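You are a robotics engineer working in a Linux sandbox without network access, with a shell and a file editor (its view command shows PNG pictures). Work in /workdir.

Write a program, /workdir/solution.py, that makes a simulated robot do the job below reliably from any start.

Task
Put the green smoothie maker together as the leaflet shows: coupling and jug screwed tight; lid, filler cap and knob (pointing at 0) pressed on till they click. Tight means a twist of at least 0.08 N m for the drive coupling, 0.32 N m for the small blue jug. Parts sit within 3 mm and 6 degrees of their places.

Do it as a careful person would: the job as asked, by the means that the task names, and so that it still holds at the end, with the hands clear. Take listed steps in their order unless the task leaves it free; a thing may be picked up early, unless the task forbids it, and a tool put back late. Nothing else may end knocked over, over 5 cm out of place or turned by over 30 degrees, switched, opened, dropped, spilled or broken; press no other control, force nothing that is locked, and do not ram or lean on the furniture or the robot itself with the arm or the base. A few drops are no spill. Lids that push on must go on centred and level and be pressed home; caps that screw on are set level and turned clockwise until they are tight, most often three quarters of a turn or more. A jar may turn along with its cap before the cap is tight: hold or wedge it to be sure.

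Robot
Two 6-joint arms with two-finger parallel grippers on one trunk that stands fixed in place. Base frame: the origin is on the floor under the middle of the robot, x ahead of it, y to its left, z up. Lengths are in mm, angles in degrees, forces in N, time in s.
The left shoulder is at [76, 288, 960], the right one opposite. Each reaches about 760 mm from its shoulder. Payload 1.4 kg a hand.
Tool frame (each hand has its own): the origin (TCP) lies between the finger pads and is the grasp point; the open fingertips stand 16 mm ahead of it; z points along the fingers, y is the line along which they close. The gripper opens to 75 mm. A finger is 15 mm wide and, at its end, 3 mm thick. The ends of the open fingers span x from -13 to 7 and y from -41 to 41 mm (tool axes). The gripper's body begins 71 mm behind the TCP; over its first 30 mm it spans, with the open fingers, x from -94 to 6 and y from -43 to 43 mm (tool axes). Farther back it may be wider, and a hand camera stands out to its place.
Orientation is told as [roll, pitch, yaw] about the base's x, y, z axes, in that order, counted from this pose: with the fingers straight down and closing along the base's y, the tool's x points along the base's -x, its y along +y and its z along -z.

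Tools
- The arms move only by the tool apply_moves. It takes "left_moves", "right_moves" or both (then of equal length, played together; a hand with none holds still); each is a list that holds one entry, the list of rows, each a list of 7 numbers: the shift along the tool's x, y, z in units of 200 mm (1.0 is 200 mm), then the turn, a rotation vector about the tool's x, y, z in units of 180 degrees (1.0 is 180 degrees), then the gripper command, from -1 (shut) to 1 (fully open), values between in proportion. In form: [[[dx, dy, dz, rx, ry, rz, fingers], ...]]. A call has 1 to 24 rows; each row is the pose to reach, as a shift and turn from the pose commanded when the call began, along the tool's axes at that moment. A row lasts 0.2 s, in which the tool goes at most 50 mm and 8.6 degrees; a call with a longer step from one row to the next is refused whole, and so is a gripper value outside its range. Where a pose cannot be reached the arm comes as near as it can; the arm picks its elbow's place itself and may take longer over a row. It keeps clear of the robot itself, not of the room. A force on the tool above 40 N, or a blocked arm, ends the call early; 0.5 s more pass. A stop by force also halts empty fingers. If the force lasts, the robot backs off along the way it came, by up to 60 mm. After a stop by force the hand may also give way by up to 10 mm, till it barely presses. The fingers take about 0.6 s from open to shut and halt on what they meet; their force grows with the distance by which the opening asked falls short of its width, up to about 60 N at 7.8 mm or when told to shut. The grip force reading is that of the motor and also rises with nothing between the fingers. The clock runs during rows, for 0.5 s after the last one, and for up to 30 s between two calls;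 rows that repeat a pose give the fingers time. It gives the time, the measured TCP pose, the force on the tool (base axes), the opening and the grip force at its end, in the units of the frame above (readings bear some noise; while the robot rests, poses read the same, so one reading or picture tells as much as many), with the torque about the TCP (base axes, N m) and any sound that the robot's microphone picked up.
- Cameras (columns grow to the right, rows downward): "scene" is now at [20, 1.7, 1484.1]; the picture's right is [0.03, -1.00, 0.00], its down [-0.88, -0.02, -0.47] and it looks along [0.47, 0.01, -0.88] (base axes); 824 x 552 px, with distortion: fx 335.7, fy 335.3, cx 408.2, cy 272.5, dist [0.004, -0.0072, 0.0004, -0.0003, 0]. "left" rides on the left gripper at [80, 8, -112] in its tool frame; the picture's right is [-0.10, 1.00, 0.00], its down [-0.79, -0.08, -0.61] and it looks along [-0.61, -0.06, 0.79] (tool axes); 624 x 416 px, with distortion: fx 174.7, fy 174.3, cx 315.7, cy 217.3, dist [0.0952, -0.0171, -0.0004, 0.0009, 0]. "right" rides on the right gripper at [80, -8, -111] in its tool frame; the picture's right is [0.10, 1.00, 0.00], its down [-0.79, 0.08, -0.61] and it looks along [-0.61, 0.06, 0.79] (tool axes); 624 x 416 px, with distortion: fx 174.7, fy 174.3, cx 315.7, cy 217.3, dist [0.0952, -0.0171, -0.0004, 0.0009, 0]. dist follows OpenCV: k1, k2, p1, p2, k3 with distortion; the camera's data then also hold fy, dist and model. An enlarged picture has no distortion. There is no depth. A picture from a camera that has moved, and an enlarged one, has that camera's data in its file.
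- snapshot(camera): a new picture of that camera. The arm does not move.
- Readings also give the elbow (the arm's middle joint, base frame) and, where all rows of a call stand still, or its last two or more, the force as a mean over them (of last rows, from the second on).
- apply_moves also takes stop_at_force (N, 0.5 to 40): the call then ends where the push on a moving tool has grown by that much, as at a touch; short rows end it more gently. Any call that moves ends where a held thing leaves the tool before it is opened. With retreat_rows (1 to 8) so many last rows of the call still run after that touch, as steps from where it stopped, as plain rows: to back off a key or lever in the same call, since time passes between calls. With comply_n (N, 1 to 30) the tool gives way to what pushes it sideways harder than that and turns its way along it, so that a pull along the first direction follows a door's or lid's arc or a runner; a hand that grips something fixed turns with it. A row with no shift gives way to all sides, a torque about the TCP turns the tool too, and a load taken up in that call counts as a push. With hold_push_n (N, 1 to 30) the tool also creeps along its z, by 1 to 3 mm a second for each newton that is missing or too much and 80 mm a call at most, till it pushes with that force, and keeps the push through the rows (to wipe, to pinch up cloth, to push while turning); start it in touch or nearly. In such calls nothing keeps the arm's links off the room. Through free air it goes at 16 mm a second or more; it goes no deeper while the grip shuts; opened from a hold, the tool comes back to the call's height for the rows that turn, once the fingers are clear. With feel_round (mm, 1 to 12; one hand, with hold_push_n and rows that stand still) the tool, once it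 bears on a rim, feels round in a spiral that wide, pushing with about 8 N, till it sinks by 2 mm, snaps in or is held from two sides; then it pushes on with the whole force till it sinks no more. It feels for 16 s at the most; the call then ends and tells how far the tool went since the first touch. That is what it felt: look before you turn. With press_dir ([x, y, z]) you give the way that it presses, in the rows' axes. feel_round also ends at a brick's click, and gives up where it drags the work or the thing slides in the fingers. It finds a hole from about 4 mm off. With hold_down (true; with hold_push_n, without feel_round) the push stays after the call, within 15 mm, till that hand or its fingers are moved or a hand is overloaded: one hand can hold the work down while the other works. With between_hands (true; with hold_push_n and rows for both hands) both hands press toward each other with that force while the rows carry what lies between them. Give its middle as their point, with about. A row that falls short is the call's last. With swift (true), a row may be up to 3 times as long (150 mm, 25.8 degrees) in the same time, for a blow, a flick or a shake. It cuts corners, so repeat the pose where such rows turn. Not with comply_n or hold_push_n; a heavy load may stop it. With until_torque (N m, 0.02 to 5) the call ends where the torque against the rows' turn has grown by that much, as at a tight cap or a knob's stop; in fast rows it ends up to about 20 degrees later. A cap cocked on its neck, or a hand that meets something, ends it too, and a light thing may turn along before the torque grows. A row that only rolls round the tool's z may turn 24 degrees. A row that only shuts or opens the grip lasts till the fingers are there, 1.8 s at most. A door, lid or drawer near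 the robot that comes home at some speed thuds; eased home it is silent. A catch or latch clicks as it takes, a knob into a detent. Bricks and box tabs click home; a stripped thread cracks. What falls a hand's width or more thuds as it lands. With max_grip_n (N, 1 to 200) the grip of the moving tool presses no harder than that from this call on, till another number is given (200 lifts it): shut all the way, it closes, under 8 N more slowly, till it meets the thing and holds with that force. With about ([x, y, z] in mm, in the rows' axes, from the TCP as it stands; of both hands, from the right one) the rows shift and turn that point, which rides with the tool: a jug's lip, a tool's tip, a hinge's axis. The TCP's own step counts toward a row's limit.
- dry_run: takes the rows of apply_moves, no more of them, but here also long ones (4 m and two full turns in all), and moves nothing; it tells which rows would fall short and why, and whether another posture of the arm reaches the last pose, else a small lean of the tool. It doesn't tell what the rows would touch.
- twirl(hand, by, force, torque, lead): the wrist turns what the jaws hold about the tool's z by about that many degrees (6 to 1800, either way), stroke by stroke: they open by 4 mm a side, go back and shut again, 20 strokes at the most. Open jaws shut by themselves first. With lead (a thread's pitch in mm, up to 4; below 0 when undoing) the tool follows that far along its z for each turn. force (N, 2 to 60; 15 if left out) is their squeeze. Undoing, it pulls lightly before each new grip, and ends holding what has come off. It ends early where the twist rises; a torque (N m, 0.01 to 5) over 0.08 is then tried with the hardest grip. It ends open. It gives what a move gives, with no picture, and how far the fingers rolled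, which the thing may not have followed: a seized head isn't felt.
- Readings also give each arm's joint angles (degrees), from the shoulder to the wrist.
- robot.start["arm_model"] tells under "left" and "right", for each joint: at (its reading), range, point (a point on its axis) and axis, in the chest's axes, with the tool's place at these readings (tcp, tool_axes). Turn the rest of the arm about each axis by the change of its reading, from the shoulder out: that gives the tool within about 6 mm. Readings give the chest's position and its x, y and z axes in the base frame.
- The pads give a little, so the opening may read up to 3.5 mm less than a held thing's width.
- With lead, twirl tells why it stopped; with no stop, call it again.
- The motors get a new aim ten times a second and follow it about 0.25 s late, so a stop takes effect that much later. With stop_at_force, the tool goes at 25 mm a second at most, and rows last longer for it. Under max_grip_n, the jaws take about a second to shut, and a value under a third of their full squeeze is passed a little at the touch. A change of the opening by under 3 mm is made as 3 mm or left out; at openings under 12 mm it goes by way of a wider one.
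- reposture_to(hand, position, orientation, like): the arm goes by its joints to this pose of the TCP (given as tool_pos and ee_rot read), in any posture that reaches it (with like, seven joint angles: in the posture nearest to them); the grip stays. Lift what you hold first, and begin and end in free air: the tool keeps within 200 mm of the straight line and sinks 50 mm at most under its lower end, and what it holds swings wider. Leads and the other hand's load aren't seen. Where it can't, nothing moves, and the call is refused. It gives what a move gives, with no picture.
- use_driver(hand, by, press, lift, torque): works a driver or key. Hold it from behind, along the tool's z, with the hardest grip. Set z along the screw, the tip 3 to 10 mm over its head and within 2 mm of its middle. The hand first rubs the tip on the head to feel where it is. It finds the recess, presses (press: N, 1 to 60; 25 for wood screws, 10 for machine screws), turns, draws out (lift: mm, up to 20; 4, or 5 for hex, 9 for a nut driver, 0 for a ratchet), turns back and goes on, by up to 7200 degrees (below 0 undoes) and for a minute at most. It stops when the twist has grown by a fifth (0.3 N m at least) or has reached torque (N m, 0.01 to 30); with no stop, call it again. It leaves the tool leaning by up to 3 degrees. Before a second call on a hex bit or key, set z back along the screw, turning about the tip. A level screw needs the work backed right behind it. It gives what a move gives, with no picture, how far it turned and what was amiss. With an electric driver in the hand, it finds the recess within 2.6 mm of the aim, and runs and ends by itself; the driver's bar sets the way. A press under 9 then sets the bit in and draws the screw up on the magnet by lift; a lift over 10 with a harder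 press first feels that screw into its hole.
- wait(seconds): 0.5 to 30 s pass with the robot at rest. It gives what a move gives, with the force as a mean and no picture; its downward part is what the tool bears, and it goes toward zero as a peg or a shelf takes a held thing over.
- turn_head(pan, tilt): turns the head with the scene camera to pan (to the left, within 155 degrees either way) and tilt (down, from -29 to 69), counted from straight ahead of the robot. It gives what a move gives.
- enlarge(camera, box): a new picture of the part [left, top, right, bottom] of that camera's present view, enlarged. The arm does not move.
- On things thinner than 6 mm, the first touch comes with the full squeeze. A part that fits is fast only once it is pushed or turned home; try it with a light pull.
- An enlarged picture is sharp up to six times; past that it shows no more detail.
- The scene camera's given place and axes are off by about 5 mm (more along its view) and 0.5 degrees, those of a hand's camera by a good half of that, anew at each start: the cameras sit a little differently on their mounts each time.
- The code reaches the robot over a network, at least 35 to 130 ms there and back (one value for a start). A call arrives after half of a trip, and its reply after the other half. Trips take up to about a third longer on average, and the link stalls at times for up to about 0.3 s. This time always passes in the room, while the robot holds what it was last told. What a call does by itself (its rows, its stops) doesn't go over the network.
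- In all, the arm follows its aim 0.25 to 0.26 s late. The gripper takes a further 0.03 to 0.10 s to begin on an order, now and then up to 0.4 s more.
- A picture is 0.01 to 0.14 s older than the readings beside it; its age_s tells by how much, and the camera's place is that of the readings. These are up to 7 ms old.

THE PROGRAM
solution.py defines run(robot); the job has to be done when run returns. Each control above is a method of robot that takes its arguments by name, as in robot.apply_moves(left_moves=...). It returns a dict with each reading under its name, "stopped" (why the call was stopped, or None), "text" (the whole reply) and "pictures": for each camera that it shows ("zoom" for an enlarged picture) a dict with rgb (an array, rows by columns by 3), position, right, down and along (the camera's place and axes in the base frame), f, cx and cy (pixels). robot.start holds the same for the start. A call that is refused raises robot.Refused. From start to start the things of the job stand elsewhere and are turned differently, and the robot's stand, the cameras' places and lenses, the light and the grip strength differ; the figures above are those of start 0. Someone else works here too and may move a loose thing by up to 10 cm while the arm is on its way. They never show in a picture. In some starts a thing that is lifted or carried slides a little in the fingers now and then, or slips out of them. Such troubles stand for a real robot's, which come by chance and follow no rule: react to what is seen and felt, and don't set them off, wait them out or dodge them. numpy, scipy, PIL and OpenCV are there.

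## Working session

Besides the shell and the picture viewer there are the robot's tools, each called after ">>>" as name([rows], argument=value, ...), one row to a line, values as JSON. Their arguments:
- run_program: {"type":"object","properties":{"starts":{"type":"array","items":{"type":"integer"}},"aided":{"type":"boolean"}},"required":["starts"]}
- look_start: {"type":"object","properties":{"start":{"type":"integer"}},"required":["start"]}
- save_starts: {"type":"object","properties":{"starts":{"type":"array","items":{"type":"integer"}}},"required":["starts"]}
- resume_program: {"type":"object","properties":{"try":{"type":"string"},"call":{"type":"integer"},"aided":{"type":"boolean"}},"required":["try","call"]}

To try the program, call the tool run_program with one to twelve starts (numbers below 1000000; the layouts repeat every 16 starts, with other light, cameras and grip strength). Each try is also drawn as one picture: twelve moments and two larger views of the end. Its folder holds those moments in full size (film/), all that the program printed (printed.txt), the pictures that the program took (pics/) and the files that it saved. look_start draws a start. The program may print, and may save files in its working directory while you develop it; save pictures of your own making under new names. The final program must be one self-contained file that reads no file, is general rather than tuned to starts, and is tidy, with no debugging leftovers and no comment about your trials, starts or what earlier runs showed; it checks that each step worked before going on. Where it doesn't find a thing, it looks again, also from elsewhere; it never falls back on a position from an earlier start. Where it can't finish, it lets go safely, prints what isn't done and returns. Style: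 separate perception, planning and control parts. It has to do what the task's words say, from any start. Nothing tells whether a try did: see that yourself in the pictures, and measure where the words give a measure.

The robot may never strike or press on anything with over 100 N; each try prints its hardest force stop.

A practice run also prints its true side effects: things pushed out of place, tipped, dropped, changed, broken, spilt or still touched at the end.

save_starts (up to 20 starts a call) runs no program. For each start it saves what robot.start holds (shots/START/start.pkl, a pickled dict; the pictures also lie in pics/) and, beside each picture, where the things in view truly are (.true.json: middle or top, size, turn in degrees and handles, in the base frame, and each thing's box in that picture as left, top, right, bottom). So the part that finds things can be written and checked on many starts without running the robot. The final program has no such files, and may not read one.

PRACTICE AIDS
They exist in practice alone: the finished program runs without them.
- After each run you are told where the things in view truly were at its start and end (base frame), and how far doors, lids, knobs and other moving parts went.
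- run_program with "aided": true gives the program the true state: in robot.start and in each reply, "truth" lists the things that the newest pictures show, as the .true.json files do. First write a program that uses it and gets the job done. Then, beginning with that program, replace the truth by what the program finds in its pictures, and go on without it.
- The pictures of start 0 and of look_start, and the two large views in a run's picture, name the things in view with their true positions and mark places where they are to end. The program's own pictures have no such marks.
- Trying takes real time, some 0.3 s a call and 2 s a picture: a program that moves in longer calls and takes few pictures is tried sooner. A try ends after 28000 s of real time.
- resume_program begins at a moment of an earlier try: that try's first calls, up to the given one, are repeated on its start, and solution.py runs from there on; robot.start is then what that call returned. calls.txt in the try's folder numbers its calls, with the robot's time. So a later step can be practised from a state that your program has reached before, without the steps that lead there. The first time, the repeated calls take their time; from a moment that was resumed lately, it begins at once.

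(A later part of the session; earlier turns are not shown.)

```bash
cd /workdir; cat src/h_control.py src/i_job.py
```

```text
# =============================================================================
# Control
# =============================================================================


class Trouble(Exception):
    """A step did not go as planned."""


def tool_reading(reply, name):
    roll, pitch, yaw = reply[name + "_ee_rot"]
    return Pose(reply[name + "_tool_pos"], rot_z(yaw) @ rot([0, pitch, 0]) @ rot([roll, 0, 0]) @ TOOL_DOWN)


def between(start, end, step, turn):
    """Poses along the straight way from start (left out) to end."""
    distance, angle = start.gap(end)
    count = max(1, int(np.ceil(max(distance / step, angle / turn) - 1e-6)))
    return [start.toward(end, k / count) for k in range(1, count + 1)]


def zoom_box(picture, local, size):
    """The 3:2 box of a camera's plain picture that shows size mm round a point in the camera's frame."""
    height, width = picture["rgb"].shape[:2]
    depth = max(local[2], 20.0)
    flat = np.clip(local[:2] / depth, -1.8, 1.8)
    k1, k2 = picture["dist"][:2]
    pixel = flat * (1 + k1 * (flat @ flat) + k2 * (flat @ flat) ** 2) * picture["f"] + [picture["cx"], picture["cy"]]
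    half = np.clip(size * picture["f"] * np.sqrt(1 + flat @ flat) / depth, height / 12, height / 2 - 1) * np.array([1.5, 1])
    pixel = np.clip(pixel, half, [width, height] - half)
    return [int(v) for v in (*(pixel - half), *(pixel + half))]


class Arm:
    """Moves one hand to true poses, through soft joints that have friction, and looks with its camera."""

    STIFFNESS = np.array([80.0, 80.0, 80.0, 10.0, 10.0, 10.0])
    SAG = np.array([0.0, 0.0, -0.25, 0.2, 0.0, 0.0])
    FRICTION = np.array([0.22, 0.72, 0.55, 0.3, 0.3, 0.3])
    PLAY = np.array([0.16, 0.0, 0.0, 0.0, 0.0, 0.0])

    def __init__(self, robot, name):
        self.robot, self.name = robot, name
        self.side = 1 if name == "left" else -1
        self.linkage = Linkage(self.side)
        self.calibration = Calibration(self.linkage)
        self.planner = Planner(self.linkage, self.calibration, self.side)
        self.clicks = 0
        self.take(robot.start)
        self.command, self.opening, self.load = self.reading, self.width, np.zeros(6)
        self.lens = robot.start["pictures"][name]
        self.mount = self.reading.inv @ camera_pose(self.lens)

    def take(self, reply):
        self.reply = reply
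        self.reading = tool_reading(reply, self.name)
        self.width = reply[self.name + "_grip_width"]
        self.clicks += "click" in reply["text"].lower()

    @property
    def lag(self):
        """How far each joint's aim lies beyond its reading."""
        return self.linkage.inverse(self.command) - self.linkage.inverse(self.reading)

    @property
    def joints(self):
        """The joint readings, less the play that the motors have taken up."""
        return self.linkage.inverse(self.reading) - self.PLAY * np.clip(self.lag / 0.2, -1, 1)

    @property
    def pose(self):
        return self.calibration.tool(self.joints)

    def look(self, point, size):
        """An enlarged picture of what lies within size mm of a point, taken at rest."""
        for _ in range(3):
            local = self.calibration.camera(self.joints, self.mount).inv @ point
            picture = self.robot.enlarge(camera=self.name, box=zoom_box(self.lens, local, size))["pictures"]["zoom"]
            before, self.reading = self.reading, camera_pose(picture) @ self.mount.inv
            if before.gap(self.reading)[0] < 1.2:
                break
            self.send([self.command])
        view = View(picture, self.calibration.camera(self.joints, self.mount))
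        view.joints, view.mount = self.joints, self.mount
        return view

    def send(self, commands, **options):
        """Runs commanded poses as rows; tells whether all of them ran."""
        rows = []
        for command in commands:
            rows += between(rows[-1] if rows else self.command, command, 49.0, 8.4)
        for first in range(0, len(rows), 24):
            steps = [self.command.inv @ row for row in rows[first:first + 24]]
            grip = float(np.clip(self.opening / 37.5 - 1, -1, 1))
            moves = [[[*map(float, step.p / 200), *map(float, rot_vector(step.R) / 180), grip] for step in steps]]
            self.take(self.robot.apply_moves(**{self.name + "_moves": moves}, **options))
            if self.reply["stopped"]:
                self.command, self.load = self.reading, np.zeros(6)
                return False
            self.command = rows[first + len(steps) - 1]
        return True

    def strain(self, joints, load):
        """How far the joints' aims must lead for the hand to exert a force (N) and a torque about the TCP (N m)."""
        jacobian = self.linkage.jacobian(joints, self.linkage.forward(joints).p)
        return np.degrees(jacobian.T @ (load * [1e-3, 1e-3, 1e-3, 1, 1, 1]) / self.STIFFNESS)

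    def aims(self, poses, load, insist):
        """Commands that lead each joint by its friction and its share of the load, to pass through the poses."""
        joints = self.joints
        band = self.FRICTION + self.PLAY
        lead = self.linkage.inverse(self.command) - joints - self.SAG - self.strain(joints, self.load)
        lead = np.clip(lead, *np.outer([-1, 1], band * (3 if insist else 1)))
        commands = []
        for count, pose in enumerate(poses, 1):
            target = self.linkage.inverse(pose) - self.calibration.offsets
            way, travel = np.sign(target - joints), np.abs(target - joints)
            lead += np.minimum(travel / (0.2 * band), 1) ** 2 * way * np.maximum(band - way * lead, 0)
            share = self.load + (load - self.load) * min(1, count / min(len(poses), 6))
            commands.append(self.linkage.forward(target + lead + self.SAG + self.strain(target, share)))
            joints = target
        return commands

    def move(self, *poses, step=35.0, turn=6.5, load=None, insist=False, **options):
        """Moves along straight ways through the poses, exerting a load; tells whether it got through."""
        load = np.zeros(6) if load is None else np.array(load, float)
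        path = [self.pose]
        for pose in poses:
            path += between(path[-1], pose, step, turn)
        path += path[-1:] * (int(np.linalg.norm(load - self.load) / 4) + 2 - len(path))
        commands = self.aims(path[1:], load, insist)
        self.load = load
        return self.send(commands, **options)

    def settle(self, pose, point=(0, 0, 0), within=1.2, tries=3):
        """Corrects until a point that rides with the hand is where the pose puts it; gives what is left."""
        for attempt in range(tries + 1):
            miss = np.linalg.norm((self.pose @ point - pose @ point) * [1, 1, 0.7])
            if attempt == tries or (miss < within and self.pose.gap(pose)[1] < 1.2):
                return miss
            self.move(pose, load=self.load, insist=True)

    def set_opening(self, opening, **options):
        self.opening = opening
        self.send([self.command], **options)
        return self.width


# =============================================================================
# The job
# =============================================================================

# Where a part sits on the thing that takes it, and how far above that it first meets it.
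SEATS = {
    "knob": ("base", upright(SHAFT, -90), 11.0),
    "coupling": ("base", upright((COLLAR_FLOOR + 0.5) * UP), 10.0),
    "foot": ("base", upright(COLLAR_FLOOR * UP, 90), 11.5),
    "ring": ("foot", upright(FOOT_FLOOR * UP), 13.0),
    "jug": ("foot", upright((FOOT_FLOOR + 4) * UP), 9.0),
    "lid": ("jug", upright(139.5 * UP), 10.5),
    "cap": ("lid", upright(22.5 * UP), 7.5),
}


def pushing(pose, point, force, twist=0.0):
    """The load about the TCP that pushes down through a point and twists clockwise."""
    return np.concatenate([-force * UP, np.cross(point - pose.p, -force * UP) / 1000 - twist * UP])


class Job:
    def __init__(self, robot):
        self.robot = robot
        self.left, self.right = Arm(robot, "left"), Arm(robot, "right")
        self.things = {"table": Pose(), "mounting plate": Pose()}
        self.held = {}

    # ---- moving about ----

    def around(self, *leaving_out):
        return {name: pose for name, pose in self.things.items() if name not in leaving_out and name not in self.held}

    def travel(self, arm, pose, carrying=None):
        spheres = hand_spheres(max(arm.opening, arm.width), arm.side)
        if carrying:
            spheres = np.vstack([spheres, part_spheres(carrying, self.held[carrying])])
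        path = arm.planner.route(arm.pose, pose, spheres, self.around())
        if not arm.move(*path, pose):
            raise Trouble(f"the {arm.name} arm was stopped on its way")

    def park(self, arm):
        self.travel(arm, Pose([230, 430 * arm.side, 1000], tool_axes(0, 0)))

    # ---- looking ----

    def screens(self, arm, *leaving_out):
        """What may hide things from a hand's camera."""
        near = [(SHAPES[name], pose) for name, pose in self.around(*leaving_out).items()
                if name in SHAPES and name != "jug" and np.linalg.norm((pose.p - arm.pose.p)[:2]) < 170]
        held = [(SHAPES[name], arm.pose @ pose) for name, pose in self.held.items() if name not in leaving_out]
        return [(Fingers(arm.width + 2 * (arm.opening == 0)), arm.pose), *near, *held]

    def inspect(self, arm, name, reach=8.0, tilt=1.5):
        """Fits a standing thing in the hand's picture, near where it is thought to be."""
        shape, guess = SHAPES[name], self.things[name]
        middle, size = ([30, 0, 70], 85) if name == "base" else (shape.height / 2 * UP, max(shape.radius, shape.height / 2))
        view = arm.look(guess @ middle, 1.15 * size + reach)
        ahead = unit(guess @ middle - view.pose.p)
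        guesses = [guess.shifted(ahead * d) for d in ((-12, 0, 12) if reach > 15 else (0,))]
        others = self.screens(arm, name)
        fit = locate(view, shape, guesses, reach, others, (15, 15, 3 + reach / 3, tilt, tilt, 8), level=False)
        fit.view = view
        show(view, [(shape, fit.pose)], '%s %.2f' % (name, fit.quality), others)  # dev
        log('look', name, fp(fit.pose), 'q %.2f' % fit.quality, fit.count, 'true', self.robot.tinfo(name))  # dev
        if fit.quality > 0.55:
            self.things[name] = fit.pose
        return fit

    def check_held(self, arm, name):
        shape, guess = SHAPES[name], arm.pose @ self.held[name]
        view = arm.look(guess @ (shape.height / 2 * UP), 1.15 * max(shape.radius, shape.height / 2) + 8)
        others = self.screens(arm, name)
        guess = arm.pose @ self.held[name]
        fit = locate(view, shape, [guess], 8, others, (3, 3, 3, 3, 3, 4), level=False)
        show(view, [(shape, fit.pose)], 'held-%s %.2f' % (name, fit.quality), others)  # dev
        log('held', name, fp(fit.pose), 'q %.2f' % fit.quality, 'shift', fit.pose.p - guess.p, rot_vector(fit.pose.R @ guess.R.T), 'true', self.robot.tinfo(name))  # dev
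        if fit.quality > 0.55:
            self.held[name] = arm.pose.inv @ fit.pose
        return fit

    def calibrate(self, arm):
        """Looks at the base from several sides to learn the arm's joint offsets."""
        key, seen = len(arm.calibration.landmarks), 0
        for swing, lean, back, up in ((0, 35, 70, 95), (0, 15, 120, 110), (40, 30, 40, 75), (-40, 30, 40, 75), (0, 55, 0, 80)):
            base = self.things["base"]
            yaw = bearing(base.p - arm.linkage.root) + swing
            pose = Pose(base @ [0, 0, COLLAR_TOP + up] - back * heading(yaw), tool_axes(yaw, lean))
            self.travel(arm, arm.linkage.forward(arm.planner.within_reach(pose)))
            fit = self.inspect(arm, "base", reach=40 if seen < 2 else 16, tilt=5)
            if fit.quality > 0.7:
                arm.calibration.note(key, base, 5.0, fit.view, fit)
                self.things["base"] = arm.calibration.landmark(key)
                seen += 1
            log('cal', arm.calibration.values, fp(self.things['base']))  # dev

    # ---- taking and setting ----

    def reach_for(self, arm, name, yaw, lean, side):
        """Brings the open fingers round a thing."""
        grip = GRIPS[name]
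        arm.opening = grip.opening
        self.travel(arm, grip.pose(self.things[name], yaw, lean, side).raised(35))
        self.inspect(arm, name, 25)
        arm.move(grip.pose(self.things[name], yaw, lean, side).raised(BULK_TOP[name] - grip.height + 6))
        self.inspect(arm, name)
        pose = grip.pose(self.things[name], yaw, lean, side)
        arm.move(pose, step=7)
        miss = arm.settle(pose, within=1.5)
        log('reach', name, arm.pose.p - pose.p)  # dev

    def take(self, arm, name, yaw, lean, side):
        self.reach_for(arm, name, yaw, lean, side)
        arm.set_opening(0, max_grip_n=GRIPS[name].force)
        self.inspect(arm, name)
        self.held[name] = arm.pose.inv @ self.things[name]
        arm.move(arm.pose.raised(20), step=10)
        self.check_held(arm, name)

    def seat(self, name, turn):
        host, local, _ = SEATS[name]
        return self.things[host] @ local @ upright((0, 0, 0), turn)

    def line_up(self, arm, name, turn):
        """Carries the held part to just above its seat."""
        host, _, entry = SEATS[name]
        self.travel(arm, self.seat(name, turn).raised(entry + 22) @ self.held[name].inv, name)
        self.inspect(arm, host, 12)
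        self.check_held(arm, name)
        arm.move(self.seat(name, turn).raised(entry + 7) @ self.held[name].inv, step=8)
        self.inspect(arm, host)
        pose = self.seat(name, turn).raised(entry + 3) @ self.held[name].inv
        arm.move(pose)
        arm.settle(pose, self.held[name].p, within=1.0)
        self.report(arm, name, turn, 'lined up')  # dev

    def report(self, arm, name, turn, tag):  # dev
        p = self.seat(name, turn).inv @ arm.pose @ self.held[name]  # dev
        host, local, _ = SEATS[name]  # dev
        t, h = self.robot.true(name), self.robot.true(host)  # dev
        log(tag, name, 'est', fp(p), '| true', None if t is None or h is None else (t.p - (h @ local).p, self.robot.tinfo(name)[-18:]), 'lag', arm.lag, 'clicks', arm.clicks)  # dev

    def height(self, arm, name):
        return (self.seat(name, 0).inv @ arm.pose @ self.held[name]).p[2]

    def bear(self, arm, name, turn, force, deeper=0.0, **options):
        """Holds the part square over its seat, a little below its present height, and pushes it down."""
        seat = self.seat(name, turn)
        pose = seat.raised(self.height(arm, name) - deeper) @ self.held[name].inv
        return arm.move(pose, load=pushing(pose, pose.p if GRIPS[name].wall else seat.p, force), step=3, **options)

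    def lower(self, arm, name, turn):
        """Lets the part down until it rests; gives its height over the seat."""
        for count in range(10):
            before = self.height(arm, name)
            self.bear(arm, name, turn, 0.0 if count == 0 else 1.5, deeper=3.5)
            self.report(arm, name, turn, 'lower')  # dev
            if count and before - self.height(arm, name) < 0.8:
                break
        return self.height(arm, name)

    def let_go(self, arm, name, opening=None):
        arm.move(arm.pose)
        self.things[name] = arm.pose @ self.held.pop(name)
        arm.set_opening(opening or GRIPS[name].opening)
        arm.move(arm.pose.raised(30), step=10)

    def plan(self, arm, name, turns=None):
        """The grasp that suits both the part's place and its seat, and how the part is then turned on its seat."""
        part, seat = self.things[name], self.seat(name, 0)
        picks = arm.planner.table(name, part, self.around())
        puts = arm.planner.table(name, seat, {**self.around(), name: seat} if name != "jug" else self.around(name), rise=25)
        merit, lean, side, yaw, put_yaw = best_transfer(picks, puts, turns and [wrap(seat.yaw + t - part.yaw) for t in turns])
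        log('plan', name, merit, lean, side, yaw, put_yaw)  # dev
        return merit, (yaw, lean, side), wrap(part.yaw + put_yaw - yaw - seat.yaw)

    def fetch_base(self, arm, target):
        base = self.things["base"]
        table = arm.planner.table("base", base, self.around())
        off_slot = np.abs(wrap(YAWS - base.yaw, 180)) > 27
        merit, lean, side, yaw = max((np.max(m * off_slot), *key, YAWS[np.argmax(m * off_slot)]) for key, m in table.items())
        self.reach_for(arm, "base", yaw, lean, side)
        arm.set_opening(0, max_grip_n=200)
        start, way = arm.pose, (target - self.things["base"].p) * [1, 1, 0]
        arm.move(start.shifted(way), load=[*6 * unit(way), 0, 0, 0], step=10)
        self.things["base"] = self.things["base"].shifted((arm.pose.p - start.p) * [1, 1, 0])
        arm.move(arm.pose)
        arm.set_opening(GRIPS["base"].opening)
        arm.move(arm.pose.raised(45), step=15)
        self.inspect(arm, "base", 16)


BULK_TOP = {name: max(tube[3] for tube in tubes) for name, (tubes, _) in BULK.items() if tubes}
```

```bash
cd /workdir; cat harness.py exp2.py which.py build.sh dv.py devvis.py mont.py
```

```text
# ---- development harness ----
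import pickle, time, os, sys, traceback
np.set_printoptions(precision=1, suppress=True, linewidth=200)
KEY = dict(knob='knob', coupling='coupling', ring='ring', foot='foot', base='base', cap='cap', lid='lid', jug='blue')
def true_pose(tr, n):
    t = [t for t in tr if KEY[n] in t['name']]
    if not t: return None
    t = t[0]; p = np.array(t['centre']); p[2] = t['foot_top_z'][0]
    if n == 'base': return upright(p, t['yaw'] - 90) @ Pose([-35.5, 0, 0])
    if n == 'jug': return upright(p, t['yaw'] + 180) @ Pose([-21.5, 0, 0])
    if n == 'knob': return upright(p, t['yaw'] + 180)
    return upright(p, t['yaw'])
LOG = [None]
def log(*a):
    if LOG[0] is None: LOG[0] = open('log.txt', 'w')
    print(*a, file=LOG[0], flush=True)
def fp(P):
    return 'None' if P is None else '%s yaw %.1f tilt %.1f' % (P.p, P.yaw, P.tilt)
SKIP = ('time', 'left_', 'right_', 'chest', 'head', 'left j', 'right j', 'truth', 'stops so far')
class Logged:
    def __init__(s, robot, n=0):
        s.r = robot; s.start = robot.start; s.Refused = robot.Refused; s.n = n; s.truth = {}; s.note(robot.start); s.t = robot.start['time']
    def note(s, r):
        for t in r.get('truth') or []:
            s.truth[t['name']] = t
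    def true(s, n): return true_pose(list(s.truth.values()), n)
    def tinfo(s, n):
        t = [t for t in s.truth.values() if KEY[n] in t['name']]
        return '%s %s tilt %s' % (n, fp(s.true(n))[:-9], t[0]['tilt']) if t else n + ' ?'
    def __getattr__(s, name):
        f = getattr(s.r, name)
        def call(**kw):
            s.n += 1
            r = f(**kw); s.note(r); s.t = r.get('time', s.t)
            if name in ('enlarge', 'snapshot', 'dry_run'): return r
            hands = [h for h in ('left', 'right') if h + '_moves' in kw or kw.get('hand') == h]
            o = {k: (np.round(v, 2).tolist() if isinstance(v, list) else v) for k, v in kw.items() if not k.endswith('_moves')}
            extra = [l for l in r['text'].split('\n') if l.strip() and not l.startswith(SKIP)]
            log('  #%d t%.1f %s %s' % (s.n, s.t, name[:5], o or ''), *['%s rows %d p%s F%s T%s w%.1f/%.0f' % (h[0], len(kw.get(h + '_moves', [[]])[0]), np.array(r[h + '_tool_pos']), np.array(r[h + '_wrist_force']), r[h + '_torque'], r[h + '_grip_width'], r[h + '_gripper_force']) for h in hands], ' | '.join(extra)[:260])
            return r
        return call
NPIC = [0]
def show(view, items, tag, others=(), flip=True):
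    im = ((view.rgb[..., ::-1] / 255.) ** .7 * 255).astype(np.uint8).copy()
    for sh, pose in items:
        p, t = visible_edges(view, sh, pose, others)
        for u in view.project(pose @ p):
            if abs(u).max() < 5000: cv2.circle(im, tuple(np.round(u * 16).astype(int)), 12, (255, 0, 255), -1, cv2.LINE_AA, 4)
    if flip: im = cv2.rotate(im, cv2.ROTATE_180)
    NPIC[0] += 1; cv2.putText(im, '%d %s' % (NPIC[0], tag), (4, 16), 0, .55, (0, 255, 255), 1)
    os.makedirs('dbg', exist_ok=True); cv2.imwrite('dbg/%03d_%s.jpg' % (NPIC[0], tag.split()[0]), im)

def begin(robot):
    J = Job(Logged(robot))
    J.right.move(Pose([230, -430, 1000], tool_axes(0, 0))); J.left.move(Pose([230, 430, 1000], tool_axes(0, 0)))
    J.robot.turn_head(pan=0, tilt=57); J.robot.snapshot(camera='scene')
    for n in KEY: J.things[n] = J.robot.true(n)
    return J

def press(J, A, name, turn, forces=(4, 8, 12, 16, 20, 25, 30)):
    c = A.clicks
    for f in forces:
        J.bear(A, name, turn, f, deeper=1); J.report(A, name, turn, 'press %d' % f)
        if A.clicks > c: break
    J.check_held(A, name); J.report(A, name, turn, 'pressed')

def strokes(J, A, name, lean, side, hi, lo, n, force, stop, piece=30):
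    grip = GRIPS[name]
    for k in range(n):
        part = J.things[name] if k else A.pose @ J.held[name]
        seat = J.seat(name, 0); part = Pose(seat @ [0, 0, (seat.inv @ part).p[2]], seat.R @ rot_z(part.yaw - seat.yaw))
        if k:
            A.move(*[grip.pose(part, y, lean, side).raised(4) for y in np.linspace(lo, hi, 12)], turn=8)
            J.inspect(A, name, 5); part = J.things[name]
            pose = grip.pose(part, hi, lean, side); A.move(pose); A.settle(pose, within=1.5)
            A.set_opening(0, max_grip_n=grip.force); J.held[name] = A.pose.inv @ part
        s = A.pose; axis = (s @ J.held[name]).p; y0 = bearing(-s.R[:, 0] + s.R[:, 2] * np.sign(lean)); a0 = 0
        for a in np.append(np.arange(piece, y0 - lo - 5, piece), y0 - lo):
            P = [s.turned(-UP * b, axis) for b in np.linspace(a0, a, 7)[1:]]; a0 = a
            ok = A.move(*P, load=pushing(s, s.p, force), until_torque=stop)
            log('turn', k, '%.0f' % a, rot_vector(A.pose.R @ s.R.T), (A.pose @ J.held[name]).p - axis, J.robot.tinfo(name), 'base', J.robot.tinfo('base')[-18:], 'lag', A.lag)
            if not ok: break
        J.check_held(A, name)
        A.move(A.pose); J.things[name] = A.pose @ J.held.pop(name); A.set_opening(grip.opening - 4)
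        if not ok: break
    A.move(A.pose.raised(35))

def run(robot):
    J = begin(robot); L, R = J.left, J.right
    which = WHICH[tuple(int(v) for v in [t for t in J.robot.truth.values() if 'base' in t['name']][0]['centre'][:2])]
    J.calibrate(L)
    J.fetch_base(L, np.array([495, 0, 0]))
    if which == 'knob':
        m, g, turn = J.plan(L, 'knob', [0]); J.take(L, 'knob', *g); J.line_up(L, 'knob', 0); J.lower(L, 'knob', 0)
        press(J, L, 'knob', 0); J.let_go(L, 'knob'); J.inspect(L, 'knob', tilt=5)
    if which == 'coupling':
        c = J.things['coupling']; y = bearing(c.p - L.linkage.root); az = bearing(J.things['base'].p - L.linkage.root)
        turn = c.yaw + az + 45 - y - J.things['base'].yaw
        J.take(L, 'coupling', y, 30, 0); J.line_up(L, 'coupling', turn); J.lower(L, 'coupling', turn)
        strokes(J, L, 'coupling', 30, 0, az + 45, az - 45, 10, 2, .2)
    if which == 'foot':
        m, g, turn = J.plan(L, 'foot', [0, 180]); turn = round(turn / 180) * 180
        J.take(L, 'foot', *g); J.line_up(L, 'foot', turn); J.lower(L, 'foot', turn); J.check_held(L, 'foot'); J.let_go(L, 'foot'); J.inspect(L, 'foot', tilt=5)
        m, g, turn = J.plan(L, 'ring'); J.take(L, 'ring', *g); J.line_up(L, 'ring', turn); J.let_go(L, 'ring', 14)
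        J.things['ring'] = J.seat('ring', 0); J.inspect(L, 'ring', tilt=5)

WHICH={(425, -21): None, (609, -7): None, (458, 6): None, (411, -28): None, (499, -116): None, (481, -99): 'knob', (512, -16): None, (528, -18): 'coupling', (542, 43): None, (582, -69): None, (505, -4): 'knob', (492, -121): 'foot', (524, 15): 'foot', (584, 47): None, (514, 22): 'coupling', (418, -31): None}
#!/bin/bash
# build.sh [extra dev files...] -> solution.py
cd /workdir
cat $(for f in a_head b_models b_parts c_fit d_calib e_survey f_kin g_plan h_control i_job; do [ -f src/$f.py ] && echo src/$f.py; done) "$@" > solution.py
python3 -c "import solution" && echo built $(wc -l < solution.py)
import os
for f in ('a_head','b_models','b_parts','c_fit','d_calib','e_survey','f_kin','g_plan','h_control'):
    if os.path.exists(f'/workdir/src/{f}.py'): exec(open(f'/workdir/src/{f}.py').read())
_s=open('/workdir/devvis.py').read().split('\n',1)[1]
exec(_s)
for f in ('a_head','b_models','c_fit'): exec(open(f'/workdir/src/{f}.py').read())
exec(open('/workdir/shapes0.py').read())
import json,pickle,glob,time
from mont import mont
np.set_printoptions(precision=2,suppress=True,linewidth=160)
def load(path):
    d=json.load(open(path[:-4]+'.json'));d['rgb']=cv2.imread(path)[...,::-1].copy();return d
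def draw(view,items,flip=False,gamma=0.7,others=(),crop=None):
    im=((view.rgb[...,::-1]/255.)**gamma*255).astype(np.uint8).copy();allp=[]
    for sh,pose in items:
        p,t=visible_edges(view,sh,pose,others)
        for u in view.project(pose@p):
            if abs(u).max()<5000: cv2.circle(im,tuple(np.round(u*16).astype(int)),14,(255,0,255),-1,cv2.LINE_AA,4);allp.append(u)
    if crop and allp:
        lo=np.maximum(np.min(allp,0)-crop,0).astype(int);hi=(np.max(allp,0)+crop).astype(int);c=im[lo[1]:hi[1],lo[0]:hi[0]]
        if c.size: im=c
    return cv2.rotate(im,cv2.ROTATE_180) if flip else im
KEY=dict(knob='knob',coupling='coupling',ring='ring',foot='foot',base='base',cap='cap',lid='lid',jug='blue')
def true_pose(tr,n):
    t=[t for t in tr if KEY[n] in t['name']]
    if not t: return None
    t=t[0];p=np.array(t['centre']);p[2]=t['foot_top_z'][0]
    if n=='base': return upright(p,t['yaw']-90)@Pose([-35.5,0,0])
    if n=='jug': return upright(p,t['yaw']+180)@Pose([-21.5,0,0])
    if n=='knob': return upright(p,t['yaw']+180)
    return upright(p,t['yaw'])
def score(v,sh,pose,others=()):
    p,t=visible_edges(v,sh,pose,others);px,nn=edge_pixels(v,pose,p,t);s=max(.8,.25*v.scale(pose.p))
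    o,w=nearest_edges(v,px,nn,s);ins=v.shows(px,3)
    return np.sum(w*np.exp(-.5*(o/s)**2))/max(ins.sum(),1)
def tune(fn,free,data,rounds=(1,.5,.25),**fixed):
    import inspect
    par={k:v.default for k,v in inspect.signature(fn).parameters.items()};par.update(fixed)
    def ev(par,keep=False):
        sh=fn(**par);tot=0
        for d in data:
            f=refine(d['v'],sh,d['pose'],prior=d['prior'],slack=d['slack'],start=.8);tot+=score(d['v'],sh,f.pose)*d.get('w',1)
            if keep: d['pose']=f.pose
        return tot/sum(d.get('w',1) for d in data)
    best=ev(par,True)
    for st in rounds:
        for k in free:
            for sg in (1,-1):
                ok=False
                for mult in (1,2):
                    while True:
                        q=dict(par);q[k]+=sg*st*mult;e=ev(q)
                        if e>best+.001: best=e;par=q;ok=True
                        else: break
                    if st<1: break
                if ok: break
        ev(par,True)
    print(fn.__name__,'%.3f'%best,par,flush=True);return par
def rectify(v,pose,o,ex,ey,ur,vr,s=8,grid=10,gamma=.7):
    u=np.arange(ur[0],ur[1],1/s);w=np.arange(vr[1],vr[0],-1/s)
    P=np.array(o)+u[None,:,None]*np.array(ex)+w[:,None,None]*np.array(ey)
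    px=v.project(pose@P).astype(np.float32);im=cv2.remap(v.rgb[...,::-1].copy(),px,None,cv2.INTER_CUBIC)
    im=((im/255.)**gamma*255).astype(np.uint8)
    if grid:
        ov=im.copy()
        for a in range(int(np.ceil(ur[0]/grid))*grid,ur[1],grid):
            x=int((a-ur[0])*s);cv2.line(ov,(x,0),(x,9999),(255,0,0),1);cv2.putText(im,str(a),(x+1,12),0,.35,(0,0,255),1)
        for a in range(int(np.ceil(vr[0]/grid))*grid,vr[1],grid):
            y=int((vr[1]-a)*s);cv2.line(ov,(0,y),(9999,y),(255,0,0),1);cv2.putText(im,str(a),(0,y-1),0,.35,(0,0,255),1)
        im=cv2.addWeighted(im,.75,ov,.25,0)
    return im
import sys, cv2, numpy as np
def mont(files,out,cols=2,w=None):
    ims=[cv2.imread(f) if isinstance(f,str) else f for f in files]
    if w: ims=[cv2.resize(i,(w,int(i.shape[0]*w/i.shape[1])),interpolation=cv2.INTER_AREA if w<i.shape[1] else cv2.INTER_CUBIC) for i in ims]
    H=max(i.shape[0] for i in ims);W=max(i.shape[1] for i in ims)
    rows=(len(ims)+cols-1)//cols
    m=np.zeros((rows*H,cols*W,3),np.uint8)
    for k,i in enumerate(ims):
        m[k//cols*H:k//cols*H+i.shape[0],k%cols*W:k%cols*W+i.shape[1]]=i
    cv2.imwrite(out,m)
if __name__=='__main__':
    mont(sys.argv[4:],sys.argv[1],int(sys.argv[2]),int(sys.argv[3]) or None)
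```

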